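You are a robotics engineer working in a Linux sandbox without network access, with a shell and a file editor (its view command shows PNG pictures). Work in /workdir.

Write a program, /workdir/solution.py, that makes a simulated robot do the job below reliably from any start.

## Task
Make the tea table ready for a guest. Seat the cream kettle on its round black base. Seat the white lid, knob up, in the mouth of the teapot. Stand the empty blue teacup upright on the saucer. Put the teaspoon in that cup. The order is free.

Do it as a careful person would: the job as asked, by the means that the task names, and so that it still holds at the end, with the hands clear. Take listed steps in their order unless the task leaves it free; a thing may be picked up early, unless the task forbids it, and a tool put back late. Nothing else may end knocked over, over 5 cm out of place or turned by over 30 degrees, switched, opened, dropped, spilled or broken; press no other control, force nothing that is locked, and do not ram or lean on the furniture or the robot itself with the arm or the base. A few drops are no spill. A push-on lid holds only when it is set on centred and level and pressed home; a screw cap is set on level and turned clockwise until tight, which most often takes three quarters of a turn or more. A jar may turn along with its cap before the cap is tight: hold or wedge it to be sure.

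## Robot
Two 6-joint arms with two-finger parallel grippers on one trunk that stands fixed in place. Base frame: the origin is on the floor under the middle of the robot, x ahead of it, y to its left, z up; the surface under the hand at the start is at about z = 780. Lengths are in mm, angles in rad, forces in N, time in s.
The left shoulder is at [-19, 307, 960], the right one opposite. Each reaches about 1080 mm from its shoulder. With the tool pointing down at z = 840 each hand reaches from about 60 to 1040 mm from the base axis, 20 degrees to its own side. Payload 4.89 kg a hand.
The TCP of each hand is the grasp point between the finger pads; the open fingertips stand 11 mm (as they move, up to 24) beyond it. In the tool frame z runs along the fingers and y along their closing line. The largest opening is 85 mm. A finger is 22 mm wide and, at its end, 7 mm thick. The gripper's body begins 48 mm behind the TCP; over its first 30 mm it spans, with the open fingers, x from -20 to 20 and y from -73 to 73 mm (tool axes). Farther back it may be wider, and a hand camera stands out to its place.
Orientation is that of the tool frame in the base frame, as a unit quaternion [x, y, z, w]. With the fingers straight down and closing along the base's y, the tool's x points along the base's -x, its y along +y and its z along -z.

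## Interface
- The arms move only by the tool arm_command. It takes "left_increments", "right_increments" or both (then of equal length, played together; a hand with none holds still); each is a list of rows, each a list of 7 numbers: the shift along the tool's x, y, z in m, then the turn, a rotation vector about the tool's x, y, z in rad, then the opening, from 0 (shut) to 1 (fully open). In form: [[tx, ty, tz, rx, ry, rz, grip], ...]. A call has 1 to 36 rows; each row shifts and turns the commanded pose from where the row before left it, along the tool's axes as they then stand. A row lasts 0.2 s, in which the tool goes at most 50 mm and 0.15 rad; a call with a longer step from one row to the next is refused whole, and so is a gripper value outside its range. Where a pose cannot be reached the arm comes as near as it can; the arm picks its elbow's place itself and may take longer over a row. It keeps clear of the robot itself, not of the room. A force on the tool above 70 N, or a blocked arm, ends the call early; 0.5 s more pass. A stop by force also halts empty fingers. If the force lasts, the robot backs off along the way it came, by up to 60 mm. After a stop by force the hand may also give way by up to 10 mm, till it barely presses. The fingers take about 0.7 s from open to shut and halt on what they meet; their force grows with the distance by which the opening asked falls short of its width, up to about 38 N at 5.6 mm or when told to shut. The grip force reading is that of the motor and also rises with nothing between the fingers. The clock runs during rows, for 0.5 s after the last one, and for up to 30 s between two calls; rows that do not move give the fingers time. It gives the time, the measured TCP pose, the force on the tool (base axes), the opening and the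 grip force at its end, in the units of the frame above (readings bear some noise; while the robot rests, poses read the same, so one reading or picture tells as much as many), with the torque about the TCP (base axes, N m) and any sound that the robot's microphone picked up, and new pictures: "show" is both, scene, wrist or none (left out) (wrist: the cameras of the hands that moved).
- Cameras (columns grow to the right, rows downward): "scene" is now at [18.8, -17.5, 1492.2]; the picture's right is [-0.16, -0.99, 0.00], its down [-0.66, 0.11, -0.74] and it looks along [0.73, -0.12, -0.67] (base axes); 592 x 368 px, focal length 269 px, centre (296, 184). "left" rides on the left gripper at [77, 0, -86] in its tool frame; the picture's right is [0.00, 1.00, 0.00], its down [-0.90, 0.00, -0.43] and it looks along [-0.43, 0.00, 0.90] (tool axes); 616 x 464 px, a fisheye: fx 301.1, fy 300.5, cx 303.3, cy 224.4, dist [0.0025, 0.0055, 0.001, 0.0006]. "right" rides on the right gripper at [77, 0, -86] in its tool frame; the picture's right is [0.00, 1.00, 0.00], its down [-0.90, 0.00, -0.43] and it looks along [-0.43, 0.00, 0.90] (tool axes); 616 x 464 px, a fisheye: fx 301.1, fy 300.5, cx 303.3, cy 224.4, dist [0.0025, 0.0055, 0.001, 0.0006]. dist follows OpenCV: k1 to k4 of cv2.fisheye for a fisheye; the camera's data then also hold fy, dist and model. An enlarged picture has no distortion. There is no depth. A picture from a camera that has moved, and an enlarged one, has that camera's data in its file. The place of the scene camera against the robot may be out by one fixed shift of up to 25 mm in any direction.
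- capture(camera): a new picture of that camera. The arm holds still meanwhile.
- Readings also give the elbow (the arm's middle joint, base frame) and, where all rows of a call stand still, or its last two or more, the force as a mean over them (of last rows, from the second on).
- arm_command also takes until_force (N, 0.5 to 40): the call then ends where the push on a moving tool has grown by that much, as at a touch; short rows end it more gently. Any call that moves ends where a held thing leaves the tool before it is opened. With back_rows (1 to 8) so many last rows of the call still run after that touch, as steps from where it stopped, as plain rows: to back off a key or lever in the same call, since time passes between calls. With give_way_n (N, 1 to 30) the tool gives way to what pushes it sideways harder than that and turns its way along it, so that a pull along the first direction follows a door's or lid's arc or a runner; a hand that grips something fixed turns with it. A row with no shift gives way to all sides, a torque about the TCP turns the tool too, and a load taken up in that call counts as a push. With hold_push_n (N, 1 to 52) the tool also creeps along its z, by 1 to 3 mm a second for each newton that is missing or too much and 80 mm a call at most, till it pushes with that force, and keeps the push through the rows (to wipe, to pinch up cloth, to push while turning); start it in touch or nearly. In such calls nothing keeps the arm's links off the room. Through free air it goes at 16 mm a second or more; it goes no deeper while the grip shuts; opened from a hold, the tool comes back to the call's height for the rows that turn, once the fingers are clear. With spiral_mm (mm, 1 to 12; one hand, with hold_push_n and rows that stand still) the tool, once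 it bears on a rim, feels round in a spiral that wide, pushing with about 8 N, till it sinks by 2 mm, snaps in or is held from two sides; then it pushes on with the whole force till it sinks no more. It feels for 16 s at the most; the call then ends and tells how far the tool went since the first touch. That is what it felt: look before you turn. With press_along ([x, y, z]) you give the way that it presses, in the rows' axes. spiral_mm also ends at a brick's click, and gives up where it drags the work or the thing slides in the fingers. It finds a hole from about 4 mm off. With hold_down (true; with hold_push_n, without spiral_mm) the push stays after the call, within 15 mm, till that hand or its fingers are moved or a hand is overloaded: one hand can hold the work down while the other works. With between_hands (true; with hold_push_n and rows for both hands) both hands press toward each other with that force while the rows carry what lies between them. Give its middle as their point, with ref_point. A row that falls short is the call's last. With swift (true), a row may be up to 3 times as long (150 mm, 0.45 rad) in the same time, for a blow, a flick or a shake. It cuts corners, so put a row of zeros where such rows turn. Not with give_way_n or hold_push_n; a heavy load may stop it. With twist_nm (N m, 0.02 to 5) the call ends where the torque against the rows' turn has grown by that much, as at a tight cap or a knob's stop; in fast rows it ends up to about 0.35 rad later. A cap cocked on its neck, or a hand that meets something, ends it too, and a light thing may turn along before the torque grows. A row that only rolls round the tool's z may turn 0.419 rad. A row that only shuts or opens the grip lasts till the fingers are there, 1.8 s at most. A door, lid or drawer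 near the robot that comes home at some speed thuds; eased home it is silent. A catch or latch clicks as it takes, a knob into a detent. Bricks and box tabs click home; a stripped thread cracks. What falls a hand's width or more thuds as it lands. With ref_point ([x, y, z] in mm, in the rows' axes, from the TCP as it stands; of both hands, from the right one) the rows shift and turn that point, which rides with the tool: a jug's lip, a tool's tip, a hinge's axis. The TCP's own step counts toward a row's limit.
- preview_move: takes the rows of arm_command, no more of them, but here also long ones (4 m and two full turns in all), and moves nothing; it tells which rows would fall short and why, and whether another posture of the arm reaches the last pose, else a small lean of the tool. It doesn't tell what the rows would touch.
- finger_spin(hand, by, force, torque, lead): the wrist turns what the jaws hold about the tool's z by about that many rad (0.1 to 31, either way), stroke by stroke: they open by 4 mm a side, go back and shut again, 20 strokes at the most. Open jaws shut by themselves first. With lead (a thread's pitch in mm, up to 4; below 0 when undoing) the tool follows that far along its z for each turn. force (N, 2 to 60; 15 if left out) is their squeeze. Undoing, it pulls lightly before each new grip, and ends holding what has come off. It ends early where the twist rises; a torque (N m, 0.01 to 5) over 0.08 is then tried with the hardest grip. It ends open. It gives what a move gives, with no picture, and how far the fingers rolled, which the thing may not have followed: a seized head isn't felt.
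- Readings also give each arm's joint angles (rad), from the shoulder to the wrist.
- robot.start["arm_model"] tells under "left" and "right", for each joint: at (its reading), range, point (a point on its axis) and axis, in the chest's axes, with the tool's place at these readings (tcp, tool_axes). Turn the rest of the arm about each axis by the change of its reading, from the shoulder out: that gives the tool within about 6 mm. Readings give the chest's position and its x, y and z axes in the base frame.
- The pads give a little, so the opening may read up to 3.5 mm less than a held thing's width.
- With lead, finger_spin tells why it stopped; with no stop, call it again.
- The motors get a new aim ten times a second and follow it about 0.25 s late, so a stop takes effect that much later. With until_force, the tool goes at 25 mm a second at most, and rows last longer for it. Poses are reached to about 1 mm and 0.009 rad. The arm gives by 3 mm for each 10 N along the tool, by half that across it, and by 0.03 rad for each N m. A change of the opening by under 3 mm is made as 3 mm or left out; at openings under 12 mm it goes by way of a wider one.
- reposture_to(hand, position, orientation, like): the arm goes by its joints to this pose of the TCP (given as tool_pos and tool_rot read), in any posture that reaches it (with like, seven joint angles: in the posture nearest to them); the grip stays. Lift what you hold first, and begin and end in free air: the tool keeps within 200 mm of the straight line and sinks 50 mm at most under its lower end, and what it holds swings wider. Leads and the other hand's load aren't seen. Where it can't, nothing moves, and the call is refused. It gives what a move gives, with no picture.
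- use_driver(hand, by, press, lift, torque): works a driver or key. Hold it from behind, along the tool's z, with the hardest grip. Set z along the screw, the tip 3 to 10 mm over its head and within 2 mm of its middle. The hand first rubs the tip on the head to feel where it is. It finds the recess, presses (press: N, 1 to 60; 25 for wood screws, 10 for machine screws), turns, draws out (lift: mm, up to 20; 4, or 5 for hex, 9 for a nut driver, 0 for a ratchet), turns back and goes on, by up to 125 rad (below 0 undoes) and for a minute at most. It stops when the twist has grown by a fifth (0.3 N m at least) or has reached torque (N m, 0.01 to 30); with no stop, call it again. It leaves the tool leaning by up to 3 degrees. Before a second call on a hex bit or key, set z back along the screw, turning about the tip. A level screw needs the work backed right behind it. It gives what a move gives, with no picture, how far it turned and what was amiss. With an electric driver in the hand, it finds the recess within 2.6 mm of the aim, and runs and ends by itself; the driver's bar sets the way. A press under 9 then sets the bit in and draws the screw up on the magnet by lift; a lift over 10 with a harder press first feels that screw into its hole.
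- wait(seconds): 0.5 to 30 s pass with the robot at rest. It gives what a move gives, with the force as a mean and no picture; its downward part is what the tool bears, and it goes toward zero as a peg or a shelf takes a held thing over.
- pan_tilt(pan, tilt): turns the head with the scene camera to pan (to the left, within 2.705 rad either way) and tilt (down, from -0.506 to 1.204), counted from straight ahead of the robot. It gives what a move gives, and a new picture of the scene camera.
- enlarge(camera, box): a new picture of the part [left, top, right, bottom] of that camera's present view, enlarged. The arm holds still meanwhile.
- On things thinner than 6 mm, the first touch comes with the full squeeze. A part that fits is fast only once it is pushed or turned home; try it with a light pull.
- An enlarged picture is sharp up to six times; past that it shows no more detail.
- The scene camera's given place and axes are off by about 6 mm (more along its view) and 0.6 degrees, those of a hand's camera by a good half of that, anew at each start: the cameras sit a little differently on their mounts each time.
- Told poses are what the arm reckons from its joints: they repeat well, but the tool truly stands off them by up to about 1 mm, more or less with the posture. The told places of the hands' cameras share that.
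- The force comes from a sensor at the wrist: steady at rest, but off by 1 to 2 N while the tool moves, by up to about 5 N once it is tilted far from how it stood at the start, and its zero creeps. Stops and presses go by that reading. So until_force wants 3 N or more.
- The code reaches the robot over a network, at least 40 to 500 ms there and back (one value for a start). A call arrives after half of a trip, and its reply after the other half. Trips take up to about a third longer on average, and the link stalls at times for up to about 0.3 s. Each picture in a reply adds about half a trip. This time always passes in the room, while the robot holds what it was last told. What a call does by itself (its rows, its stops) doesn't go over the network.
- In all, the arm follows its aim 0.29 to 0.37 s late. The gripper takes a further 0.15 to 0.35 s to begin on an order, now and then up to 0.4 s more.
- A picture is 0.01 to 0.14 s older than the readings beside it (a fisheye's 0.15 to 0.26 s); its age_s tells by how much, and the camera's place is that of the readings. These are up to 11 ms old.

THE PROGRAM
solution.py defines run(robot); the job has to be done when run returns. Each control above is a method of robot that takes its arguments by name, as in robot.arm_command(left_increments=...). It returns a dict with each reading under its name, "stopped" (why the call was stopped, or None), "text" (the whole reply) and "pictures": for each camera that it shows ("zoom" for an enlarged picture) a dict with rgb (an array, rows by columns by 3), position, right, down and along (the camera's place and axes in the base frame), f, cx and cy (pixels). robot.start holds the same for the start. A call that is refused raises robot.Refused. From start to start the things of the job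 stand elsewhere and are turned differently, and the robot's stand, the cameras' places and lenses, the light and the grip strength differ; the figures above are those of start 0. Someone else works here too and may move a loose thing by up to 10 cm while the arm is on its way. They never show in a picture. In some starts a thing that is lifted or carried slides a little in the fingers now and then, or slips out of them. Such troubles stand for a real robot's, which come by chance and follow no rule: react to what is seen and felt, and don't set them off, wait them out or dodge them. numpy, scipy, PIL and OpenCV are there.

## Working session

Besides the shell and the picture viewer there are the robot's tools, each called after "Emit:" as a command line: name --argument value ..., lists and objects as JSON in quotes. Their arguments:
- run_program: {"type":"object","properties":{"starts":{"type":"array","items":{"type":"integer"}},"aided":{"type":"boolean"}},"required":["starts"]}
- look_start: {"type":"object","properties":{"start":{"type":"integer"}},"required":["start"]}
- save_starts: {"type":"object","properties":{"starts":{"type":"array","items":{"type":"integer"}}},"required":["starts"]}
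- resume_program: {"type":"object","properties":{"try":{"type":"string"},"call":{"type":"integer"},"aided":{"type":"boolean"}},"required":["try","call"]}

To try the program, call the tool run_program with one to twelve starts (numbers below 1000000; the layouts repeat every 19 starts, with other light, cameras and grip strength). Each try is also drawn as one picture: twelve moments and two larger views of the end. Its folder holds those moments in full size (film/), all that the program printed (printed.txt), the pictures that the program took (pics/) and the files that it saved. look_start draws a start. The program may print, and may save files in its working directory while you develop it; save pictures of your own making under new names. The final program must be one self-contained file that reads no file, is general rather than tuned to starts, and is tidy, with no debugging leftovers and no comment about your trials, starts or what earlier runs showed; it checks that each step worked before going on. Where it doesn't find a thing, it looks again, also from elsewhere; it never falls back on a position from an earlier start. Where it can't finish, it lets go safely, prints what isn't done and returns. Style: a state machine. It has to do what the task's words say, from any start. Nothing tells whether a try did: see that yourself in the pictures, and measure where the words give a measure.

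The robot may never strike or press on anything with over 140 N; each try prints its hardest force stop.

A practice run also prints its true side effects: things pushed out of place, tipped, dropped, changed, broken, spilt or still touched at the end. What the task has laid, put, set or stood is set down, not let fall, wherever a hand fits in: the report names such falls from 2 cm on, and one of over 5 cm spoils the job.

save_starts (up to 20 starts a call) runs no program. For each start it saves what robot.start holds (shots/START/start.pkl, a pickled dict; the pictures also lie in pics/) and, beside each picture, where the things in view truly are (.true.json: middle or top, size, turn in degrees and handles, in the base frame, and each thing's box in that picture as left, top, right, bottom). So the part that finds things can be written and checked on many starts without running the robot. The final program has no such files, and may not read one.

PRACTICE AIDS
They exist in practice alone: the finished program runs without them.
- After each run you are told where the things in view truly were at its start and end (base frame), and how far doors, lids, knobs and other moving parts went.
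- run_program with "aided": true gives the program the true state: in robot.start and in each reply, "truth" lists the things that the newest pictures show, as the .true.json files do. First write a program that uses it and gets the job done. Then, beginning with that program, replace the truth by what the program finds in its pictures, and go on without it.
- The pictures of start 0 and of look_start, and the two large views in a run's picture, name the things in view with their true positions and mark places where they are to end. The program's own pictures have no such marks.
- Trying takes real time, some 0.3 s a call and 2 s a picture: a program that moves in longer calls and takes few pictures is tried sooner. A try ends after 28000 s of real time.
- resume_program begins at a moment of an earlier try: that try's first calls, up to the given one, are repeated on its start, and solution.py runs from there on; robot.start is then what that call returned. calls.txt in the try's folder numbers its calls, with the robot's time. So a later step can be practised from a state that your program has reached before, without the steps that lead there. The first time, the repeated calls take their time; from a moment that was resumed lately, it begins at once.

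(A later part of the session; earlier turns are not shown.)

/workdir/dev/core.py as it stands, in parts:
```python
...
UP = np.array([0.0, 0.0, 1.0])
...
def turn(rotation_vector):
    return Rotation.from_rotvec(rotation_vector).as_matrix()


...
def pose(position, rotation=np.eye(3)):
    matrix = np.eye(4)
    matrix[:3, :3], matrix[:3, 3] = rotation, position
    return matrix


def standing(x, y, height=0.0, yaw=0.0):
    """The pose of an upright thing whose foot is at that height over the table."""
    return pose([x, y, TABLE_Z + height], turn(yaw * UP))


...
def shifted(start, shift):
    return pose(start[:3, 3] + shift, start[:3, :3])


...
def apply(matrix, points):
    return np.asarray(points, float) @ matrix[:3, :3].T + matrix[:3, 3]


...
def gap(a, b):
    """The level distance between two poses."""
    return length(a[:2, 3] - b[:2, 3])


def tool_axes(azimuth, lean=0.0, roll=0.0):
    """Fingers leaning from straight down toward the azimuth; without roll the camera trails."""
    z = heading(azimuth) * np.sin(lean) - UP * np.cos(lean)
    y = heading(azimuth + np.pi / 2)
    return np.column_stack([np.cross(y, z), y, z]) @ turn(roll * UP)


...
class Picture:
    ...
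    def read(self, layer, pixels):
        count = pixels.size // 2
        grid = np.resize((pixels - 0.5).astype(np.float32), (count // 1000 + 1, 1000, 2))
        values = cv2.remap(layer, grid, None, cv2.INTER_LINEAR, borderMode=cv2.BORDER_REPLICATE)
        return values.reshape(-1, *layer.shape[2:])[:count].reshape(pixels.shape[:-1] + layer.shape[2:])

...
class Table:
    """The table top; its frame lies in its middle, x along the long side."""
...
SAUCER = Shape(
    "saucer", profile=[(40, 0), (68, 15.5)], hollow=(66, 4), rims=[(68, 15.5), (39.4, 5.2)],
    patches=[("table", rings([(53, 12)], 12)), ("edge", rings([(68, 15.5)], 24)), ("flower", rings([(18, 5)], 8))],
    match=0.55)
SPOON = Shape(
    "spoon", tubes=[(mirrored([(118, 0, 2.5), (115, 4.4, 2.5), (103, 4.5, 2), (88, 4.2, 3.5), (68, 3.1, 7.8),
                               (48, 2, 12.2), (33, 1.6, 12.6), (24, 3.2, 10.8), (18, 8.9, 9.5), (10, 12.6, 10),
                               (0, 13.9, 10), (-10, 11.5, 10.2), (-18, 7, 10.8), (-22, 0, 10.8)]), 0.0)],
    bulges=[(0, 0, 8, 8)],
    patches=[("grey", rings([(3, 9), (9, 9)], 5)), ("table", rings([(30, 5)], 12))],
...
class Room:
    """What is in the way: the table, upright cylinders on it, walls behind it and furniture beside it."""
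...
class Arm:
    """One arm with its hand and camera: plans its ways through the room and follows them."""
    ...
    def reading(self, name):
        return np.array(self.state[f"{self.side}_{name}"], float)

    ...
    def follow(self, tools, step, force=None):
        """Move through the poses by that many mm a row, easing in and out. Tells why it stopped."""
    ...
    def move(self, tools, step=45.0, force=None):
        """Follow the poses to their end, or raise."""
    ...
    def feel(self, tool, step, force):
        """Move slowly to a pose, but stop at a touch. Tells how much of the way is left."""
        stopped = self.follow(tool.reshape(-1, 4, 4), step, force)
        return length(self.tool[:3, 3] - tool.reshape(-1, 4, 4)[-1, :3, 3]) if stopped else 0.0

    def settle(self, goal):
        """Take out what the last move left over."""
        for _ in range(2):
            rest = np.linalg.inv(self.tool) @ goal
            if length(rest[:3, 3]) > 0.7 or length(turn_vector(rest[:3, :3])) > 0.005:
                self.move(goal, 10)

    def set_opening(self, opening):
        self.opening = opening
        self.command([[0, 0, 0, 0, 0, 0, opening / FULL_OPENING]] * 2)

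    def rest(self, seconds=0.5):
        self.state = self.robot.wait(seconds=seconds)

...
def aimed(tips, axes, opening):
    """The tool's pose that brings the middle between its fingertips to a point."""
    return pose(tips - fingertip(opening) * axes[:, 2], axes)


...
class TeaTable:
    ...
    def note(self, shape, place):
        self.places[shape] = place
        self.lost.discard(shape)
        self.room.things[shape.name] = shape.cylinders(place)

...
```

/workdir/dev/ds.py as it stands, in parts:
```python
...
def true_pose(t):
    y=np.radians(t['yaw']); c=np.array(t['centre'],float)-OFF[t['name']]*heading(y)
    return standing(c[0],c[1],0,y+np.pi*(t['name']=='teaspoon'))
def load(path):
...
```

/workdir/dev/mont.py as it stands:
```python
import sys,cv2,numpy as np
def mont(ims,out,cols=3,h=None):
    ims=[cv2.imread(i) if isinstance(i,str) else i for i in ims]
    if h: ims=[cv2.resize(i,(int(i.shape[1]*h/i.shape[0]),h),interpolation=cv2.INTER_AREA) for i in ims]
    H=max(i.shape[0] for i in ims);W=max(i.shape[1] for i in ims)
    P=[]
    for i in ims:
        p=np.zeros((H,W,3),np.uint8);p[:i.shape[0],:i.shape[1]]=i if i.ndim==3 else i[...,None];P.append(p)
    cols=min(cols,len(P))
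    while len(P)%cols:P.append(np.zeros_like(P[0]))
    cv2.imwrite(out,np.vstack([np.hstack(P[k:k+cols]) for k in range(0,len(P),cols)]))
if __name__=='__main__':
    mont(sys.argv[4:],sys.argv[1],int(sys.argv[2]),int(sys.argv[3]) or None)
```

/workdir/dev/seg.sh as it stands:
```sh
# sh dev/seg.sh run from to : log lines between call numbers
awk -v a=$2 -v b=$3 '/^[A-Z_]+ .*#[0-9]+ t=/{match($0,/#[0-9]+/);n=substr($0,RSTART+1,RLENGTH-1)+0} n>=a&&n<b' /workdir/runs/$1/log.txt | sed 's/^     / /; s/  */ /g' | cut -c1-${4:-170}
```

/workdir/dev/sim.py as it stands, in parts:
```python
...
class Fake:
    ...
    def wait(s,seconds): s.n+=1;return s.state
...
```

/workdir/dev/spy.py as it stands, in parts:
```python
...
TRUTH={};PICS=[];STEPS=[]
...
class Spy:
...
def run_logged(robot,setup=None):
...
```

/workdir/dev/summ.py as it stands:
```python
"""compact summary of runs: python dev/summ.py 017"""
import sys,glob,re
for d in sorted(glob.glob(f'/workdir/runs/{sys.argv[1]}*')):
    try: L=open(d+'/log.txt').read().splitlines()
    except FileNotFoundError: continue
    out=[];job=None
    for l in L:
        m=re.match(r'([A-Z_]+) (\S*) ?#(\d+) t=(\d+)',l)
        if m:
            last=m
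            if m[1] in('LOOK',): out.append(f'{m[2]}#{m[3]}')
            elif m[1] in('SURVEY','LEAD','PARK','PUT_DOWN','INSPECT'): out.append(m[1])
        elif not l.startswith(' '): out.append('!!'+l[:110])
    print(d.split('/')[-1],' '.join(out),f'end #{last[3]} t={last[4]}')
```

```bash
cd /workdir; cat > dev/midtest.py <<'E'
"""run the whole machine from the middle of an earlier try"""
import sys,pickle; sys.path.insert(0,'/workdir/dev')
from spy import *
def mid(robot,shot,saucer=None,jobs=None):
    saved=pickle.load(open(f'/workdir/shots/{shot}/start.pkl','rb'))
    now=robot.wait(seconds=0.5)
    def setup(m):
        m.robot.start={**saved,**{k:v for k,v in now.items() if k!='pictures'}}
        if jobs: m.jobs=[j() for j in jobs]
        s0=m.survey
        def survey():
            r=s0()
            if saucer: m.note(SAUCER,standing(*saucer))
            return r
        m.survey=survey
    run_logged(robot,setup)
E
cat > solution.py <<'E'
import sys; sys.path.insert(0,'/workdir/dev')
from midtest import *
def run(robot): mid(robot,315,(489,-47),[SpoonJob])
E
```

```text
(no output)
```

Emit:
resume_program --try "030_start315" --call 76 --aided true

```text
start 315: the program ran to its end; ended at 416 s after 143 calls; force stops 0; side effects: none; picture: runs/038_start315/film.png
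truly, at the start (base frame, mm): kettle middle [983.0, -530.0, 938.0], turned 168.0 degrees; kettle base middle [1138.0, -337.0, 851.0], turned 51.0 degrees; teapot lid middle [901.0, -277.0, 860.0], turned 13.0 degrees; teapot middle [930.0, -61.0, 899.0], turned -45.0 degrees; floral teacup middle [752.0, -329.0, 868.0], turned 8.0 degrees; floral saucer middle [489.0, -47.0, 849.0], turned 67.0 degrees; teaspoon middle [820.0, -139.0, 847.0], turned 167.0 degrees; floral teacup middle [627.0, 104.0, 868.0], turned 45.0 degrees; milk jug middle [733.0, 181.0, 890.0], turned 45.0 degrees
truly, at the end (base frame, mm): kettle middle [983.0, -530.0, 938.0], turned 168.0 degrees; kettle base middle [1138.0, -337.0, 851.0], turned 51.0 degrees; teapot lid middle [901.0, -277.0, 860.0], turned 13.0 degrees; teapot middle [930.0, -61.0, 899.0], turned -45.0 degrees; floral teacup middle [499.0, -43.0, 873.0], turned 16.0 degrees; floral saucer middle [489.0, -47.0, 849.0], turned 67.0 degrees; teaspoon middle [503.0, -17.0, 896.0], turned -119.0 degrees; floral teacup middle [916.0, -637.0, 1448.0], turned -136.0 degrees; floral teacup middle [627.0, 104.0, 868.0], turned 45.0 degrees; tea tin middle [805.0, -745.0, 1471.0], turned -134.0 degrees
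truly, parts that move: kettle lid turns from 0 (shut) to 82 (open) degrees: -0 at the start, -0 to -0 on the way, -0 at the end; kettle switch turns from 0 (shut) to 14 (open) degrees: -0 at the start, -0 to -0 on the way, -0 at the end; Q key slides from 0 (shut) to 6 (open) mm: -0 at the start, -0 to -0 on the way, -0 at the end; A key slides from 0 (shut) to 6 (open) mm: -0 at the start, -0 to -0 on the way, -0 at the end
```

```bash
cd /workdir; python dev/summ.py 038; sh dev/seg.sh 038_start315 23 145 170 | grep -v "fit cup\|find cup\|fit saucer\|fit lid\|fit full\|find spoon"
```

```text
038_start315 SURVEY spoon#22 !!carry: the spoon has left the fingers PUT_DOWN spoon#41 !!grasp: the fingers missed the spoon PUT_DOWN spoon#57 !!carry: the spoon has left the fingers PUT_DOWN spoon#75 !!carry: the spoon has left the fingers PUT_DOWN spoon#93 LEAD spoon#107 INSPECT end #141 t=411
APPROACH spoon #28 t=199
 #29 opening 30: w 29.9 ff 0 F [ 0.8 -0.7 0.2]->[ 0.7 -0.7 0.3] tool [ 522.9 -21.9 1087.4]
 fit spoon 0.79 [743.8 -72.5] z0.0 yaw-10 tilt0.0 d[ 0.5 -0.1 0. ] TRUE [742.6 -73.5] z-4 yaw-9 tilt18
 fit spoon 0.76 [743.8 -72.6] z0.0 yaw-10 tilt0.0 d[-0. -0. 0.] TRUE [742.6 -73.5] z-4 yaw-9 tilt18
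GRASP spoon #32 t=206
 #36 opening 0: w 7.3 ff 34 F [ 0.2 -0.6 0. ]->[ 0.8 -0.6 3. ] tool [806.6 -83.1 867.7]
CARRY spoon #37 t=217
carry: the spoon has left the fingers
RECOVER spoon #38 t=218
PUT_DOWN spoon #39 t=220
 #40 opening 30: w 29.9 ff 0 F [ 0.2 -0.9 -0.6]->[ 0.6 -0.5 -0.1] tool [805.9 -83.3 891.2]
CHOOSE spoon #41 t=225
LOOK spoon #41 t=225
 fit spoon 0.22 [743.4 -82. ] z0.0 yaw-11 tilt0.0 d[ -0. -10. 0.] TRUE [ 751.2 -110.2] z-4 yaw5 tilt18
 fit spoon 0.91 [ 751.4 -109.3] z0.0 yaw4 tilt0.0 d[-0. 0. 0.] TRUE [ 751.2 -110.2] z-4 yaw5 tilt18
APPROACH spoon #47 t=234
 #48 opening 30: w 29.9 ff 0 F [ 1.2 -0.8 0.2]->[ 1.2 -0.9 0.2] tool [ 525.4 -21. 1086.7]
 fit spoon 0.77 [ 752. -109.2] z0.0 yaw4 tilt0.0 d[0.6 0. 0. ] TRUE [ 751.2 -110.2] z-4 yaw5 tilt18
 fit spoon 0.78 [ 752. -109.2] z0.0 yaw4 tilt0.0 d[0.1 0. 0. ] TRUE [ 751.2 -110.2] z-4 yaw5 tilt18
GRASP spoon #51 t=240
 #55 opening 0: w 2.9 ff 30 F [ 0.8 -0.5 0.3]->[ 0.7 -0.1 3.6] tool [ 815. -104.6 866.9]
grasp: the fingers missed the spoon
RECOVER spoon #55 t=249
PUT_DOWN spoon #55 t=249
 #56 opening 30: w 29.9 ff 0 F [ 0.7 -0.1 3.6]->[ 1.1 -0.1 -0.1] tool [ 814.9 -104.6 866. ]
CHOOSE spoon #57 t=254
LOOK spoon #57 t=254
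 fit spoon 0.28 [ 753.8 -111.3] z0.0 yaw5 tilt0.0 d[ 1.8 -2.1 0. ] TRUE [ 757.2 -134.8] z-4 yaw27 tilt18
 fit spoon 0.95 [ 756.2 -133.3] z0.0 yaw25 tilt0.0 d[0.1 0.1 0. ] TRUE [ 757.2 -134.8] z-4 yaw27 tilt18
APPROACH spoon #63 t=263
 #64 opening 30: w 29.9 ff 0 F [ 1. -0.2 0.1]->[ 0.5 0.1 -0.4] tool [ 525.6 -21.7 1086.6]
 fit spoon 0.90 [ 756.8 -133.4] z0.0 yaw26 tilt0.0 d[ 0.6 -0.2 0. ] TRUE [ 757.2 -134.8] z-4 yaw27 tilt18
 fit spoon 0.90 [ 756.8 -133.3] z0.0 yaw26 tilt0.0 d[ 3.4 -0.2 0. ] TRUE [ 757.2 -134.8] z-4 yaw27 tilt18
GRASP spoon #67 t=269
 #70 opening 0: w 7.3 ff 35 F [ 0.9 -0.4 -0.4]->[ 1.2 -0.1 2.9] tool [ 814.5 -106.4 867.6]
CARRY spoon #71 t=280
carry: the spoon has left the fingers
RECOVER spoon #72 t=281
PUT_DOWN spoon #73 t=282
 #74 opening 30: w 29.9 ff 0 F [ 1. -0.7 -0.7]->[ 1.2 -1. -0.5] tool [ 814. -106. 890.8]
CHOOSE spoon #75 t=288
LOOK spoon #75 t=288
 fit spoon 0.17 [ 757.7 -139.4] z0.0 yaw24 tilt0.0 d[ 0.9 -5.9 0. ] TRUE [ 797.8 -179.8] z-3 yaw54 tilt13
 fit spoon 0.88 [ 799.3 -180.2] z0.0 yaw55 tilt0.0 d[ 0.2 -0. 0. ] TRUE [ 797.8 -179.8] z-3 yaw54 tilt13
APPROACH spoon #81 t=296
 #82 opening 30: w 29.9 ff 0 F [ 0.6 -0.5 0.3]->[ 0.8 -0.8 0.1] tool [ 525.5 -22. 1087.9]
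 fit spoon 0.79 [ 799.1 -179.1] z0.0 yaw55 tilt0.0 d[-0.3 1.1 0. ] TRUE [ 797.8 -179.8] z-3 yaw54 tilt13
 fit spoon 0.82 [ 799.1 -179. ] z0.0 yaw55 tilt0.0 d[ 0. -0. 0.] TRUE [ 797.8 -179.8] z-3 yaw54 tilt13
GRASP spoon #85 t=303
 #88 opening 0: w 7.3 ff 34 F [ 0.8 -0.5 -0.9]->[ 0.7 -0.6 3.1] tool [ 835.9 -127.1 867.7]
CARRY spoon #89 t=313
carry: the spoon has left the fingers
RECOVER spoon #90 t=314
PUT_DOWN spoon #91 t=316
 #92 opening 30: w 29.9 ff 0 F [ 0.5 -1.3 -0.5]->[ 0.4 -1.4 -0.2] tool [ 835.3 -127. 890.9]
CHOOSE spoon #93 t=321
LOOK spoon #93 t=321
 fit spoon 0.37 [ 791.7 -171.6] z0.0 yaw57 tilt0.0 d[-7. 7.3 0. ] TRUE [ 776.2 -145.9] z-3 yaw40 tilt13
 fit spoon 0.95 [ 777.4 -146.7] z0.0 yaw41 tilt0.0 d[0. 0. 0.] TRUE [ 776.2 -145.9] z-3 yaw40 tilt13
LEAD spoon #99 t=330
 #100 opening 0: w 0.0 ff 28 F [ 0.7 -0.5 0. ]->[ 0.3 -0.5 -0.1] tool [ 525.4 -22.5 1085.8]
 fit spoon 0.90 [ 777.7 -146.8] z0.0 yaw42 tilt0.0 d[ 0.3 -0.2 0. ] TRUE [ 776.2 -145.9] z-3 yaw40 tilt13
 fit spoon 0.94 [ 777.9 -147.2] z0.0 yaw42 tilt0.0 d[-0. 0.1 0. ] TRUE [ 776.2 -145.9] z-3 yaw40 tilt13
 #105 stopped: stopped in row 12 (right hand): [[0.2, -0.7, 1.8]]
CHOOSE spoon #107 t=352
LOOK spoon #107 t=352
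 fit spoon 0.92 [ 719. -106.2] z0.0 yaw40 tilt0.0 d[-0.7 1.9 0. ] TRUE [ 717.7 -106.2] z-3 yaw39 tilt13
 fit spoon 0.94 [ 718.9 -106.1] z0.0 yaw40 tilt0.0 d[0.2 0.1 0. ] TRUE [ 717.7 -106.2] z-3 yaw39 tilt13
APPROACH spoon #113 t=360
 #114 opening 30: w 29.9 ff 0 F [ 0.7 -0.4 0.4]->[0.4 0. 0.4] tool [ 524.8 -23. 1087.6]
 fit spoon 0.92 [ 718.5 -105.9] z0.0 yaw40 tilt0.0 d[-0.4 0.2 0. ] TRUE [ 717.7 -106.2] z-3 yaw39 tilt13
 fit spoon 0.85 [ 718.5 -106. ] z0.0 yaw40 tilt0.0 d[ 0.1 -0. 0. ] TRUE [ 717.7 -106.2] z-3 yaw39 tilt13
GRASP spoon #117 t=367
 #119 opening 0: w 7.5 ff 35 F [ 0.7 -1. 0.1]->[ 1.2 -0.6 1.6] tool [769.9 -63.2 864.8]
CARRY spoon #120 t=376
 loose spoon 0.95 [ 720.2 -105.6] z11.6 yaw39 tilt0.6 d[ 1.3 0.9 -12.8] TRUE [ 717.2 -105.6] z21 yaw38 tilt13
CARRY spoon #123 t=380
 loose spoon 0.93 [625.4 -74.5] z11.6 yaw39 tilt0.3 d[ 0.5 0.2 -0.1] TRUE [622.2 -73.6] z21 yaw38 tilt14
LIFT_OVER spoon #125 t=381
ALIGN spoon #126 t=385
 loose spoon 0.88 [490.7 -40.2] z82.0 yaw61 tilt39.1 d[-0.6 0.2 -0. ] TRUE [475.3 -61.1] z74 yaw59 tilt41
SET_DOWN spoon #129 t=388
RELEASE spoon #133 t=398
 #134 opening 30: w 29.9 ff 0 F [ 0.9 -1.2 -0.9]->[ 0.5 -1.5 -1. ] tool [503.9 -15. 925.8]
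CHECK spoon #135 t=404
 fit spoon 0.84 [487.9 -45.6] z15.8 yaw59 tilt0.0 d[-3.9 -6.2 0.1] TRUE [479.7 -59. ] z3 yaw61 tilt43
 loose spoon 0.99 [488.9 -42.5] z15.9 yaw61 tilt42.5 d[-2.8 -3.1 0.3] TRUE [479.7 -59. ] z3 yaw61 tilt43
CHOOSE spoon #138 t=408
INSPECT spoon #138 t=408
 fit spoon 0.82 [487.5 -46.7] z14.2 yaw59 tilt0.0 d[-1.4 -4.2 -1.8] TRUE [479.7 -59. ] z3 yaw61 tilt43
 loose spoon 1.00 [489.2 -42.7] z16.0 yaw61 tilt42.7 d[ 0.4 -0.2 0.1] TRUE [479.7 -59. ] z3 yaw61 tilt43
FINISH spoon #141 t=411
```

```bash
cd /workdir; grep -h "^== " runs/03[123]*/log.txt | cut -c1-190
```

```text
== grip [68, 1.5, 0, 0, 0]: left 0 tilt0 0 w 7.8->7.8 F [0.2 0.1 0.8]  held tilt 0 z [25. 39.] yaw -1 after tilt 0
== drag [0, 0, 0, 0, 1, (-60, 0)]: touch at 5.8 rest 0 F [0.2 0.3 0.6] [1.2 0.1 2.6] point moved [-60.4  -0.4   0. ] yaw 0 tilt 0
== drag [0, 0, 0, 1.57, 1, (40, -40)]: touch at 8.1 rest 0 F [0.5 0.2 0.2] [-0.3  1.6  3. ] point moved [ 38.9 -39.4   0. ] yaw 2 tilt 3
== grip [68, 1.5, 0, 0, 0]: left 0 tilt0 3 w 8.1->8.1 F [0.  0.2 0.1]  held tilt 3 z [24. 40.] yaw 1 after tilt 5
== drag [105, 0, 0, 0, 1, (50, 0)]: touch at 3.0 rest 0 F [-0.2  0.1  1. ] [-0.9 -0.4  2.5] point moved [48.7 -1.5  0. ] yaw -0 tilt 0
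== drag [105, 0, 0, 1.57, 1, (-40, -40)]: touch at 2.7 rest 0 F [0.1 0.4 0.4] [0.1 1.7 3.2] point moved [-40.1 -40.3   0. ] yaw -0 tilt 0
== grip [68, 1.5, 0, 0, 0]: left 0 tilt0 0 w 8.1->8.1 F [0.4 0.  0.5]  held tilt 0 z [25. 39.] yaw -0 after tilt 0
== drag [0, 0, 0.5, 0, 1, (-60, 0)]: touch at 4.4 rest 0 F [0.3 0.3 1. ] [0.9 0.8 2.5] point moved [-59.8  -0.6   0. ] yaw -0 tilt 0
== grip [68, 1.5, 0, 0, 0]: left 0 tilt0 0 w 7.8->7.8 F [0.5 0.2 0.5]  held tilt 0 z [25. 39.] yaw -0 after tilt 0
== grip [68, 1.5, 0, 0, 0]: left 0 tilt0 0 w 7.8->7.8 F [0.3 0.  0.3]  held tilt 0 z [24. 39.] yaw -1 after tilt 0
== grip [68, 1.5, 0, 0.2, 0]: left 0 tilt0 0 w 7.1->7.1 F [0.1 0.5 0.7]  held tilt 4 z [24. 40.] yaw 1 after tilt 5
== grip [68, 2.5, 0, 0.2, 0]: left 0 tilt0 5 w 7.1->7.1 F [0.8 0.3 0.5]  held tilt 6 z [24. 41.] yaw 1 after tilt 0
== grip [60, 1.5, 0, 0.2, 0]: left 0 tilt0 0 w 6.8->6.8 F [0.6 0.3 0.6]  held tilt 9 z [23. 41.] yaw 1 after tilt 5
== grip [60, 0.5, 0, 0.2, 0]: left 0 tilt0 5 w 7.1->7.1 F [0.1 0.6 0.4]  held tilt 7 z [23. 41.] yaw 1 after tilt 5
== grip [68, 2.5, 0, -0.2, 0]: left 0 tilt0 5 w 0.0->0.0 F [-0.1 -0.2  5. ] LEFT held tilt 5 z [-1. 15.] yaw 6 after tilt 5
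== grip [68, 2.5, 0, -0.4, 0]: left 0 tilt0 5 w 7.8->7.8 F [ 0.3 -0.3 -0.1]  held tilt 7 z [23. 40.] yaw 1 after tilt 18
== grip [68, 2.5, 0, 0, 0]: left 0 tilt0 18 w 7.1->2.8 F [ 0.2 -0.3  3. ]  held tilt 91 z [14. 55.] yaw 10 after tilt 5
== grip [68, 3.5, 0, 0, 0]: left 0 tilt0 5 w 7.8->7.8 F [0.5 0.1 0.5]  held tilt 6 z [23. 41.] yaw 1 after tilt 13
== grip [80, 0.7, 0, -0.2, 0]: left 0 tilt0 13 w 2.8->2.8 F [ 0.1 -0.1  5. ]  held tilt 87 z [13. 54.] yaw -10 after tilt 13
== grip [80, 1.7, 0, -0.2, 0]: left 0 tilt0 13 w 0.0->0.0 F [0.2 0.1 3. ] LEFT held tilt 0 z [ 0. 14.] yaw -2 after tilt 0
== grip [68, 1.5, 5, 0, 0]: left 0 tilt0 0 w 8.1->8.1 F [0.  0.3 0.5]  held tilt 13 z [22. 43.] yaw 2 after tilt 18
== grip [68, 1.5, 0, 0, 0.1]: left 0 tilt0 18 w 2.8->2.8 F [ 0.1 -0.2  0.6]  held tilt 91 z [15. 57.] yaw 4 after tilt 13
== grip [60, 1.5, 0, 0, 0.2]: left 0 tilt0 13 w 2.8->2.8 F [-0.2  0.2  0.4]  held tilt 92 z [16. 57.] yaw -2 after tilt 13
== grip [60, 1.5, 0, 0, 0]: left 0 tilt0 13 w 7.1->7.1 F [-0.3  0.3  0.5]  held tilt 13 z [21. 43.] yaw -2 after tilt 13
== grip [60, 3.5, 0, 0, 0]: left 0 tilt0 13 w 7.1->7.1 F [ 0.1 -0.1  0. ]  held tilt 6 z [23. 41.] yaw -1 after tilt 0
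== grip [64, 3.5, 0, -0.1, 0]: left 0 tilt0 0 w 5.9->0.0 F [ 0.2 -0.3  3.6] LEFT held tilt 18 z [-4. 19.] yaw 4 after tilt 18
== drag [0, -1.57, 0.5, -1.57, 1, (0, 60)]: touch at 4.4 rest 0 F [-0.3  0.3  0.9] [0.  0.  0.3] point moved [ 0.2 49.5  0. ] yaw -19 tilt 18
== drag [105, -1.2, 0.5, 0, 1, (0, -60)]: touch at 2.5 rest 0 F [-0.1  0.   1.3] [0.4 1.4 3.7] point moved [ -1.2 -61.1   0. ] yaw -2 tilt 5
== drag [45, 0, 0, 0, 1, (-40, 40)]: touch at 12.8 rest 0 F [-0.1  0.   0.8] [ 0.8 -1.2  3.3] point moved [-40.   39.1   0. ] yaw 1 tilt 18
```

```bash
cd /workdir; ls -d runs/03[123]*; head -3 runs/033*/calls.txt; cat runs/033*/solution.py; cat runs/033*/printed.txt | head; python dev/summ.py 0 | grep start13 | cut -c1-200; cat parts/45_find.py
```

```text
runs/031_start317
runs/032_start317
runs/033_start317
1 2.9 s arm_command
2 6.2 s arm_command
3 7.4 s wait
import sys; sys.path.insert(0,'/workdir/dev')
from spoontest2 import *
def run(robot):
    G=('g',68,1.5,0,0,0)
    spoontests(robot,[G,
      ('g',68,1.5,0,.2,0),('g',68,2.5,0,.2,0),('g',60,1.5,0,.2,0),('g',60,.5,0,.2,0),('g',68,2.5,0,-.2,0),('g',68,2.5,0,-.4,0),('g',68,2.5,0,0,0),('g',68,3.5,0,0,0),('g',80,.7,0,-.2,0),('g',80,1.7,0,-.2,0),('g',68,1.5,5,0,0),('g',68,1.5,0,0,.1),('g',60,1.5,0,0,.2),('g',60,1.5,0,0,0),('g',60,3.5,0,0,0),('g',64,3.5,0,-.1,0),
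      ('d',0,-1.57,.5,-1.57,1,(0,60)),('d',105,-1.2,.5,0,1,(0,-60)),('d',45,0,0,0,1,(-40,40))])
021_start13 SURVEY cup#22 lid#54 kettle#86 spoon#119 INSPECT end #162 t=353
# ---------------------------------------------------------------- finding things

TRIALS = np.r_[np.zeros((1, 6)), np.random.default_rng(0).uniform(-1, 1, (2500, 6))]


def likeness(patches, places, pictures):
    """From 0 to 1 for each place: do the patches have their colours there?"""
    score = np.ones(len(places))
    for colour, points in patches:
        points = placed(places, points)
        hits, seen = np.moveaxis(sum(p.read(p.layer(colour), p.project(points)).mean(1) for p in pictures), -1, 0)
        score *= np.maximum(hits, 0) / np.maximum(seen, 0.4)
    return score ** (1 / len(patches))


def edge_strength(picture, points, across, offsets):
    """How much of an edge there is, from 0 to 1, at these offsets across each point."""
    pixels = picture.project(points[:, None] + offsets[:, None] * across[:, None])
    step = unit(pixels[:, -1:] - pixels[:, :1])
    change = picture.read(picture.smooth, pixels + step) - picture.read(picture.smooth, pixels - step)
    change = length(change @ [[2, 0, 0], [-2, -2, 1], [0, 2, 0]])
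    return change / (change + 19)


def visible_contour(shape, place, picture, others=()):
    """The contour's points and directions as far as the picture shows them, and what share that is."""
    points, across = shape.contour(apply(np.linalg.inv(place), picture.position))
    points, across = apply(place, points), across @ place[:3, :3].T
    seen = picture.shows(points)
    for other, other_place in others:
        seen &= ~other.hides(*(apply(np.linalg.inv(other_place), p) for p in (picture.position, points)))
    return points[seen], across[seen], seen.mean()


def fit_edges(shape, place, pictures, leeway, others=()):
    """Move the shape, by about its leeway (3 shifts, 3 turns), till its contour lies on edges.

    Gives the place and the share of the visible contour that then has an edge.
    """
    leeway, moved, grain, share = np.array(leeway, float), np.zeros(6), 0.25, 0.0
    for searching in (True, False, False):
        centre = apply(place, shape.middle * UP)
        reach = leeway[:3].max() + leeway[3:].max() * shape.size + 2 if searching else 4.0
        offsets = np.arange(-reach, reach, grain)
        slopes, strengths, blur = [], [], []
        for picture in pictures:
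            points, across, seen = visible_contour(shape, place, picture, others)
            if seen:
                slopes.append(np.c_[across, np.cross(points - centre, across)] * leeway)
                strengths.append(edge_strength(picture, points, across, offsets))
                blur.append(0.4 + length(points - picture.position) / picture.data["f"])
        if sum(map(len, slopes)) < 20:
            return place, 0.0
        slopes, strengths, blur = map(np.concatenate, (slopes, strengths, blur))
        rows, step = np.arange(len(slopes)), np.zeros(6)
        for scale in (1.0, 0.35, 0.12) if searching else ():
            smooth = gaussian_filter1d(strengths, 0.1 * reach * scale / grain, axis=1)
            trials = step + scale * TRIALS
            at = np.clip((trials @ slopes.T + reach) / grain + 0.5, 0, len(offsets) - 1).astype(int)
            step = trials[(smooth[rows, at].mean(1) - 0.005 * dot(trials, trials)).argmax()]
        peaks = strengths * (strengths >= maximum_filter1d(strengths, 5, axis=1)) * (strengths > 0.25)
        for _ in range(4):
            miss = (offsets - (slopes @ step)[:, None]) / blur[:, None]
            support = peaks * np.exp(-miss ** 2 / 2)
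            weights = support.max(1) / blur ** 2
            step = np.linalg.solve(slopes.T @ (slopes * weights[:, None]) + 4 * np.eye(6),
                                   slopes.T @ (weights * offsets[support.argmax(1)]) - 4 * moved)
        share = (peaks * (np.abs(miss) < 1)).any(1).mean()
        moved += step
        spin = turn(step[3:] * leeway[3:])
        place = pose(centre + step[:3] * leeway[:3] + spin @ (place[:3, 3] - centre), spin @ place[:3, :3])
    return place, share


def fit_loose(shape, place, pictures, others=()):
    """Fit a thing that may have shifted or tipped any way; a fit far from its last place has to be clearly better."""
    near = fit_edges(shape, place, pictures, [3, 3, 3, 0.03, 0.03, 0.03], others)
    if near[1] > 0.87:
        return near
    starts = [place @ pose(shape.middle + 12 * jolt[:3], turn(0.25 * jolt[3:])) @ pose(-shape.middle)
              for jolt in np.r_[np.zeros((1, 6)), np.eye(6), -np.eye(6)]]
    far = max((fit_edges(shape, start, pictures, [7, 7, 7, 0.1, 0.1, 0.1], others) for start in starts),
              key=lambda fit: fit[1])
    return far if far[1] > near[1] + 0.08 else near


def tube_edges(shape, places, pictures):
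    """How much of its tubes shows as edges, for a thing that stands on one spot, turned in these ways."""
    total, foot = np.zeros(len(places)), places[0, :3, 3]
    for (centres, radius), picture, way in product(shape.tubes, pictures, (1, -1)):
        centres = placed(places, centres[::2])
        across = unit(np.cross(np.gradient(centres, axis=1), picture.position - centres)).reshape(-1, 3)
        points = centres.reshape(-1, 3) + way * radius * across
        seen = picture.shows(points)
        seen[seen] = ~shape.hides(picture.position - foot, points[seen] - foot)
        strength = edge_strength(picture, points, across, np.linspace(-1.5, 1.5, 4)).max(1)
        total += (seen * (strength - 0.25)).reshape(len(places), -1).sum(1)
    return np.maximum(total, 0)


def summits(scores, points, apart, count):
    """The indices of the best scores whose points lie that far apart."""
    order = np.argsort(-scores)
    for _ in range(count):
        if len(order):
            yield order[0]
            order = order[length(points[order] - points[order[0]]) > apart]


def turned_right(shape, place, pictures):
    """The likeliest places of a thing that stands about here, turned so that its marks and tubes fit."""
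    spins = np.array([spun(yaw) for yaw in np.arange(0, 2 * np.pi, 0.04)])
    if len(shape.profile):
        places = fit_edges(shape, place, pictures, [10, 10, 0, 0, 0, 0])[0] @ spins
        scores, count = tube_edges(shape, places, pictures), 1
    else:
        places = np.concatenate([shifted(place, shift) @ spins for shift in (0, *ring(3.0, 0, 5))])
        scores, count = 1.0, 5
    scores = scores * likeness(shape.marks, places, pictures)
    return places[list(summits(scores, places[:, :3, 0], 0.25, count))]


def find(shape, pictures, room, near=None, beside=()):
    """The most likely place of an upright thing on the table, and how sure it is (0 to 1)."""
    points = room.table.grid(6.0).reshape(-1, 3)
    if near is not None:
        points = points[length(points[:, :2] - near[:2, 3]) < 150]
    points = points[room.distance(points + 8 * UP, [shape.name, "clutter", *beside]) > 5]
    places = np.tile(np.eye(4), (len(points), 1, 1))
    places[:, :3, 3] = points
    scores = likeness(shape.patches, places, pictures)
    best = (None, 0.0)
    for index in summits(scores, points, 25, 4):
        if scores[index] < max(0.25, best[1]):
            break
        for guess in turned_right(shape, places[index], pictures) if shape.marks else [places[index]]:
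            place, share = fit_edges(shape, guess, pictures, [10, 10, 0, 0, 0, 0.1 * bool(shape.marks)])
            sure = likeness([*shape.patches, *shape.marks], place[None], pictures)[0] * share
            best = max(best, (place, sure), key=lambda entry: entry[1])
    return best


def find_clutter(pictures, room):
    """Cylinders around whatever else stands on the table."""
    levels = np.arange(55, 240, 20)
    points = room.table.grid(8.0, -10)[None] + levels[:, None, None, None] * UP
    bare = seen = 0
    for picture in pictures:
        votes = picture.layer("table").copy()
        for x, y, radius, low, high in room.cylinders(["clutter"]):
            corners = picture.project(rings([(radius + 5, low - 5), (radius + 5, high + 5)], 16) + (x, y, 0))
            if np.abs(corners).max() < 3000:
                cv2.fillConvexPoly(votes, cv2.convexHull(corners.astype(np.int32)), (0, 0))
        pixels = picture.project(points)
        table, free = np.moveaxis(picture.read(votes, pixels), -1, 0)
        before_table = room.table.inset(picture.on_level(pixels, TABLE_Z)) > 0
        bare, seen = bare + table * before_table, seen + free * before_table
    filled = (seen > 1.5) & (bare < 0.2 * seen)
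    count, labels = cv2.connectedComponents(
        cv2.morphologyEx(filled[0].astype(np.uint8), cv2.MORPH_OPEN, np.ones((4, 4))))
    found = []
    for label in range(1, count):
        blob = labels == label
        (x, y), radius = cv2.minEnclosingCircle(points[0, blob, :2].astype(np.float32))
        solid = np.cumprod(filled[:, blob].mean(1) > 0.3).sum()
        found.append((x, y, max(radius + 12, 50), TABLE_Z, TABLE_Z + max(levels[solid - 1] + 10, 75)))
    return found
```

```bash
cd /workdir; sed -n 50,75p runs/030_start317/calls.txt | tr '\n' ';'; echo; sed -n 50,70p runs/033_start317/calls.txt | tr '\n' ';'
cat > dev/spoontest3.py <<'E'
import sys,pickle,types; sys.path.insert(0,'/workdir/dev')
from spy import *
from ds import true_pose
def spoontests(robot,tests,shot=13):
    out=sys.stdout;sys.stdout=open('log.txt','w',buffering=1)
    spy=Spy(robot);spy.start=pickle.load(open(f'/workdir/shots/{shot}/start.pkl','rb'))
    arm=Arm(spy,'right',Room(Table(798,-220,-np.pi/4)));arm.rest();arm.opening=30
    def S():
        spy.enlarge(camera='right',box=[100,0,510,310]);return TRUTH[SPOON][1]
    home=standing(720,-250,0,np.radians(20))
    def place(t):
        P=true_pose(t);P[2,3]=840;return P
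    def grip(t,along,tipz,lean,ask,side=0,bank=0):
        tool=place(t)@aimed(np.array([along,side,tipz+11*abs(np.sin(lean))+10*abs(np.sin(bank))]),turn([bank,0,0])@tool_axes(0,lean),7)
        arm.opening=30;arm.move(shifted(tool,30*UP),20);left=arm.feel(tool,4,6)
        if not left: arm.settle(tool)
        arm.set_opening(ask);return tool
    def lay(t,tool,roll):
        goal=home@pose([0,0,5+0.8],turn([roll,0,0]))@pose([0,0,-5])@np.linalg.inv(place(t))@tool
        low=(apply(goal,[(x,y,24) for x in (-11,11) for y in (-20,20)])[:,2]).min()-840
        goal=shifted(goal,max(0,-low)*UP)
        arm.move(shifted(goal,20*UP),20);arm.feel(goal,5,5);drop()
    def drop():
        arm.set_opening(22);up=shifted(arm.tool,35*UP);arm.move(up,20);arm.rest()
    def flatten(t,along=105,roll=np.pi/2):
        tool=place(t)@aimed(np.array([along,0,0]),tool_axes(0,0,roll),0)
        arm.opening=0;arm.move(shifted(tool,35*UP),20);arm.move(shifted(tool,12*UP),20);left=arm.feel(tool,1.2,3.5)
        arm.move(shifted(arm.tool,-UP),5);F=arm.reading('contact_force');arm.move(shifted(arm.tool,35*UP),5);arm.rest();t1=S()
        print(f'== flatten {along}: {t["tilt"]} -> {t1["tilt"]} touch {left:.1f} F {F[2]:.1f} moved {gap(place(t),place(t1)):.0f}');return t1
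    t=S();way=1
    try:
      for a in tests:
        for _ in range(3):
            if t['tilt']>=13: break
            tool=grip(t,67,0.8,0,0);arm.follow(shifted(arm.tool,25*UP)[None],6);way=-way
            lay(t,tool,way*0.3);t=S()
        if t['tilt']>60: print('== upside down');break
        t0=t;tool=grip(t,*a);w=arm.width;F=arm.reading('contact_force');ff=arm.reading('finger_force')
        st=arm.follow(shifted(arm.tool,25*UP)[None],6);arm.rest(4);t1=S();w1=arm.width
        if w1>1.5: lay(t,tool,0)
        else: drop()
        t=S()
        print(f'== grip {a}: tilt0 {t0["tilt"]} w {w:.1f}->{w1:.1f} ff {ff:.0f} F {F[2]:.1f} {"LEFT" if st else ""} held tilt {t1["tilt"]} z {np.array(t1["foot_top_z"])-840} after tilt {t["tilt"]}')
        if w1<4 and t['tilt']>=13: t=flatten(t,roll=0)
    except Exception:
        import traceback;traceback.print_exc(file=sys.stdout)
    sys.stdout.close();sys.stdout=out
E
cat > solution.py <<'E'
import sys; sys.path.insert(0,'/workdir/dev')
from spoontest3 import *
def run(robot):
    spoontests(robot,2*[(67,.8,0,0),(67,.8,0,6.0),(60,.8,0,0),(55,.8,0,0),(55,.8,0,4.5),(48,.8,0,0),(67,-.5,0,0),(72,0,0,0),(40,.8,0,0)])
E
```

```text
50 88.6 s arm_command;51 89.8 s wait;52 90.0 s enlarge;53 92.0 s arm_command;54 95.3 s arm_command;55 97.3 s arm_command;56 98.5 s wait;57 98.7 s enlarge;58 101.7 s arm_command;59 102.9 s wait;60 103.1 s enlarge;61 106.2 s arm_command;62 107.4 s wait;63 107.5 s enlarge;64 109.7 s arm_command;65 114.7 s arm_command;66 115.9 s wait;67 116.3 s enlarge;68 120.6 s arm_command;69 121.6 s arm_command;70 122.7 s arm_command;71 124.3 s arm_command;72 126.6 s arm_command;73 127.8 s wait;74 128.1 s enlarge;75 131.6 s arm_command;
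50 88.6 s arm_command;51 89.8 s wait;52 90.0 s enlarge;53 92.0 s arm_command;54 95.3 s arm_command;55 97.3 s arm_command;56 98.5 s wait;57 98.7 s enlarge;58 101.7 s arm_command;59 102.9 s wait;60 103.1 s enlarge;61 106.2 s arm_command;62 107.4 s wait;63 107.5 s enlarge;64 109.7 s arm_command;65 114.7 s arm_command;66 115.9 s wait;67 117.3 s wait;68 117.5 s enlarge;69 119.4 s arm_command;70 121.8 s arm_command;
```

Emit:
resume_program --try "030_start317" --call 66 --aided true

```text
start 317: the program ran to its end; ended at 620 s after 295 calls; force stops 0; side effects: none; picture: runs/039_start317/film.png
truly, at the start (base frame, mm): kettle middle [937.0, -563.0, 938.0], turned -178.0 degrees; kettle base middle [1101.0, -316.0, 851.0], turned 111.0 degrees; teapot lid middle [789.0, -417.0, 860.0], turned 119.0 degrees; teapot middle [900.0, -52.0, 899.0], turned 130.0 degrees; floral teacup middle [629.0, -351.0, 868.0], turned -63.0 degrees; floral saucer middle [519.0, -154.0, 849.0], turned -12.0 degrees; teaspoon middle [862.0, -222.0, 847.0], turned -12.0 degrees; floral teacup middle [568.0, 45.0, 868.0], turned 45.0 degrees; milk jug middle [674.0, 122.0, 890.0], turned 45.0 degrees; Q key middle [419.0, -654.0, 841.0], slid to -0.0 (shut 0.0, open 6.0); A key middle [397.0, -644.0, 833.0], slid to -0.0 (shut 0.0, open 6.0); Z key middle [375.0, -633.0, 825.0], slid to -0.0 (shut 0.0, open 6.0); W key middle [404.0, -669.0, 841.0], slid to -0.0 (shut 0.0, open 6.0); S key middle [382.0, -658.0, 833.0], slid to -0.0 (shut 0.0, open 6.0); X key middle [360.0, -648.0, 825.0], slid to -0.0 (shut 0.0, open 6.0); E key middle [389.0, -684.0, 841.0], slid to -0.0 (shut 0.0, open 6.0)
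truly, at the end (base frame, mm): kettle middle [937.0, -563.0, 938.0], turned -178.0 degrees; kettle base middle [1101.0, -316.0, 851.0], turned 111.0 degrees; teapot lid middle [789.0, -417.0, 860.0], turned 119.0 degrees; teapot middle [900.0, -52.0, 899.0], turned 130.0 degrees; floral teacup middle [525.0, -164.0, 873.0], turned -61.0 degrees; floral saucer middle [519.0, -154.0, 849.0], turned -12.0 degrees; teaspoon middle [765.0, -233.0, 847.0], turned -158.0 degrees; kettle switch middle [910.0, -467.0, 862.0], turned to -0.0 degrees (shut 0.0, open 14.0); floral teacup middle [568.0, 45.0, 868.0], turned 45.0 degrees; milk jug middle [674.0, 122.0, 890.0], turned 45.0 degrees; kettle lid middle [965.0, -562.0, 1039.0], turned to -0.0 degrees (shut 0.0, open 82.0)
truly, parts that move: Q key slides from 0 (shut) to 6 (open) mm: -0 at the start, -0 to -0 on the way, -0 at the end; A key slides from 0 (shut) to 6 (open) mm: -0 at the start, -0 to -0 on the way, -0 at the end; Z key slides from 0 (shut) to 6 (open) mm: -0 at the start, -0 to -0 on the way, -0 at the end; W key slides from 0 (shut) to 6 (open) mm: -0 at the start, -0 to -0 on the way, -0 at the end; S key slides from 0 (shut) to 6 (open) mm: -0 at the start, -0 to -0 on the way, -0 at the end; X key slides from 0 (shut) to 6 (open) mm: -0 at the start, -0 to -0 on the way, -0 at the end; E key slides from 0 (shut) to 6 (open) mm: -0 at the start, -0 to -0 on the way, -0 at the end; kettle switch turns from 0 (shut) to 14 (open) degrees: -0 at the start, -0 to -0 on the way, -0 at the end
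```

```bash
cd /workdir; grep -v "stopped" runs/039*/log.txt | cut -c1-170
```

```text
== grip (67, 0.8, 0, 0): tilt0 18 w 7.8->7.8 ff 22 F 0.8  held tilt 18 z [21. 45.] after tilt 18
== grip (67, 0.8, 0, 6.0): tilt0 18 w 7.8->7.8 ff 2 F 0.3  held tilt 29 z [-10.  55.] after tilt 13
== grip (60, 0.8, 0, 0): tilt0 13 w 7.1->7.1 ff 22 F 0.5  held tilt 3 z [24. 41.] after tilt 0
== grip (55, 0.8, 0, 0): tilt0 13 w 6.8->6.8 ff 21 F 0.2  held tilt 6 z [23. 41.] after tilt 0
== grip (55, 0.8, 0, 4.5): tilt0 18 w 6.8->6.8 ff 2 F 0.1  held tilt 17 z [20. 44.] after tilt 18
== grip (48, 0.8, 0, 0): tilt0 18 w 6.5->6.5 ff 21 F 0.3  held tilt 18 z [20. 44.] after tilt 18
== grip (67, -0.5, 0, 0): tilt0 18 w 7.8->7.8 ff 22 F 2.7  held tilt 18 z [20. 43.] after tilt 18
== grip (72, 0, 0, 0): tilt0 18 w 8.1->8.1 ff 22 F 0.3  held tilt 18 z [20. 44.] after tilt 18
== grip (40, 0.8, 0, 0): tilt0 18 w 5.9->5.9 ff 20 F 0.6  held tilt 17 z [21. 44.] after tilt 18
== grip (67, 0.8, 0, 0): tilt0 18 w 7.8->7.8 ff 22 F 0.4  held tilt 18 z [20. 44.] after tilt 18
== grip (67, 0.8, 0, 6.0): tilt0 18 w 7.8->7.8 ff 1 F 0.2  held tilt 29 z [-10.  56.] after tilt 13
== grip (60, 0.8, 0, 0): tilt0 13 w 7.1->7.1 ff 22 F 0.6  held tilt 5 z [23. 41.] after tilt 5
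== grip (55, 0.8, 0, 0): tilt0 13 w 6.8->6.8 ff 21 F 0.8  held tilt 0 z [24. 39.] after tilt 0
== grip (55, 0.8, 0, 4.5): tilt0 18 w 6.8->6.8 ff 3 F 0.2  held tilt 18 z [19. 44.] after tilt 18
== grip (48, 0.8, 0, 0): tilt0 18 w 6.5->6.5 ff 20 F 0.5  held tilt 18 z [20. 44.] after tilt 18
== grip (67, -0.5, 0, 0): tilt0 18 w 7.8->7.8 ff 22 F 1.1  held tilt 18 z [20. 43.] after tilt 18
== grip (72, 0, 0, 0): tilt0 18 w 8.1->8.1 ff 21 F 0.2  held tilt 18 z [20. 44.] after tilt 18
== grip (40, 0.8, 0, 0): tilt0 18 w 5.9->5.9 ff 20 F 0.6  held tilt 13 z [22. 43.] after tilt 18
```

```bash
cd /workdir; python - <<'E'
s=open('dev/spoontest3.py').read()
s=s.replace("def grip(t,along,tipz,lean,ask,side=0,bank=0):","def grip(t,along,tipz,lean,side=0,skew=0,ask=0,bank=0):").replace("@tool_axes(0,lean),7)","@tool_axes(0,lean,skew),7)")
s=s.replace("if t['tilt']>=13: break","if t['tilt']>=16: break").replace("lay(t,tool,way*0.3);t=S()","lay(t,tool,way*(0.3 if t['tilt']<10 else 0.1));t=S()")
open('dev/spoontest3.py','w').write(s)
E
cat > solution.py <<'E'
import sys; sys.path.insert(0,'/workdir/dev')
from spoontest3 import *
def run(robot):
    spoontests(robot,[(al,1.5,lean,side,skew) for al,lean in ((67,0),(52,0),(52,.15),(45,.3),(60,0),(45,-.3)) for side,skew in ((2,0),(-2,0),(0,.04),(0,-.04))])
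E
```

```text
(no output)
```

Emit:
resume_program --try "034_start318" --call 79 --aided true

```text
start 318: the program ran to its end; ended at 1105 s after 600 calls; force stops 0; side effects: none; picture: runs/040_start318/film.png
truly, at the start (base frame, mm): kettle middle [908.0, -547.0, 938.0], turned -37.0 degrees; kettle base middle [1123.0, -328.0, 851.0], turned -27.0 degrees; teapot lid middle [846.0, -312.0, 860.0], turned 99.0 degrees; teapot middle [907.0, -84.0, 899.0], turned -45.0 degrees; floral teacup middle [652.0, -262.0, 868.0], turned -46.0 degrees; floral saucer middle [513.0, -66.0, 849.0], turned -110.0 degrees; teaspoon middle [722.0, 20.0, 847.0], turned 21.0 degrees; floral teacup middle [604.0, 80.0, 868.0], turned 45.0 degrees; milk jug middle [710.0, 158.0, 890.0], turned 45.0 degrees
truly, at the end (base frame, mm): kettle middle [908.0, -547.0, 938.0], turned -37.0 degrees; kettle base middle [1123.0, -328.0, 851.0], turned -27.0 degrees; teapot lid middle [846.0, -312.0, 860.0], turned 99.0 degrees; teapot middle [907.0, -84.0, 899.0], turned -45.0 degrees; floral teacup middle [521.0, -74.0, 873.0], turned -47.0 degrees; floral saucer middle [513.0, -66.0, 849.0], turned -110.0 degrees; teaspoon middle [765.0, -234.0, 847.0], turned -160.0 degrees; kettle lid middle [886.0, -530.0, 1039.0], turned to -0.0 degrees (shut 0.0, open 82.0); floral teacup middle [604.0, 80.0, 868.0], turned 45.0 degrees; milk jug middle [710.0, 158.0, 890.0], turned 45.0 degrees; kettle switch middle [870.0, -639.0, 862.0], turned to -0.0 degrees (shut 0.0, open 14.0)
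truly, parts that move: kettle lid turns from 0 (shut) to 82 (open) degrees: -0 at the start, -0 to -0 on the way, -0 at the end; kettle switch turns from 0 (shut) to 14 (open) degrees: -0 at the start, -0 to -0 on the way, -0 at the end
```

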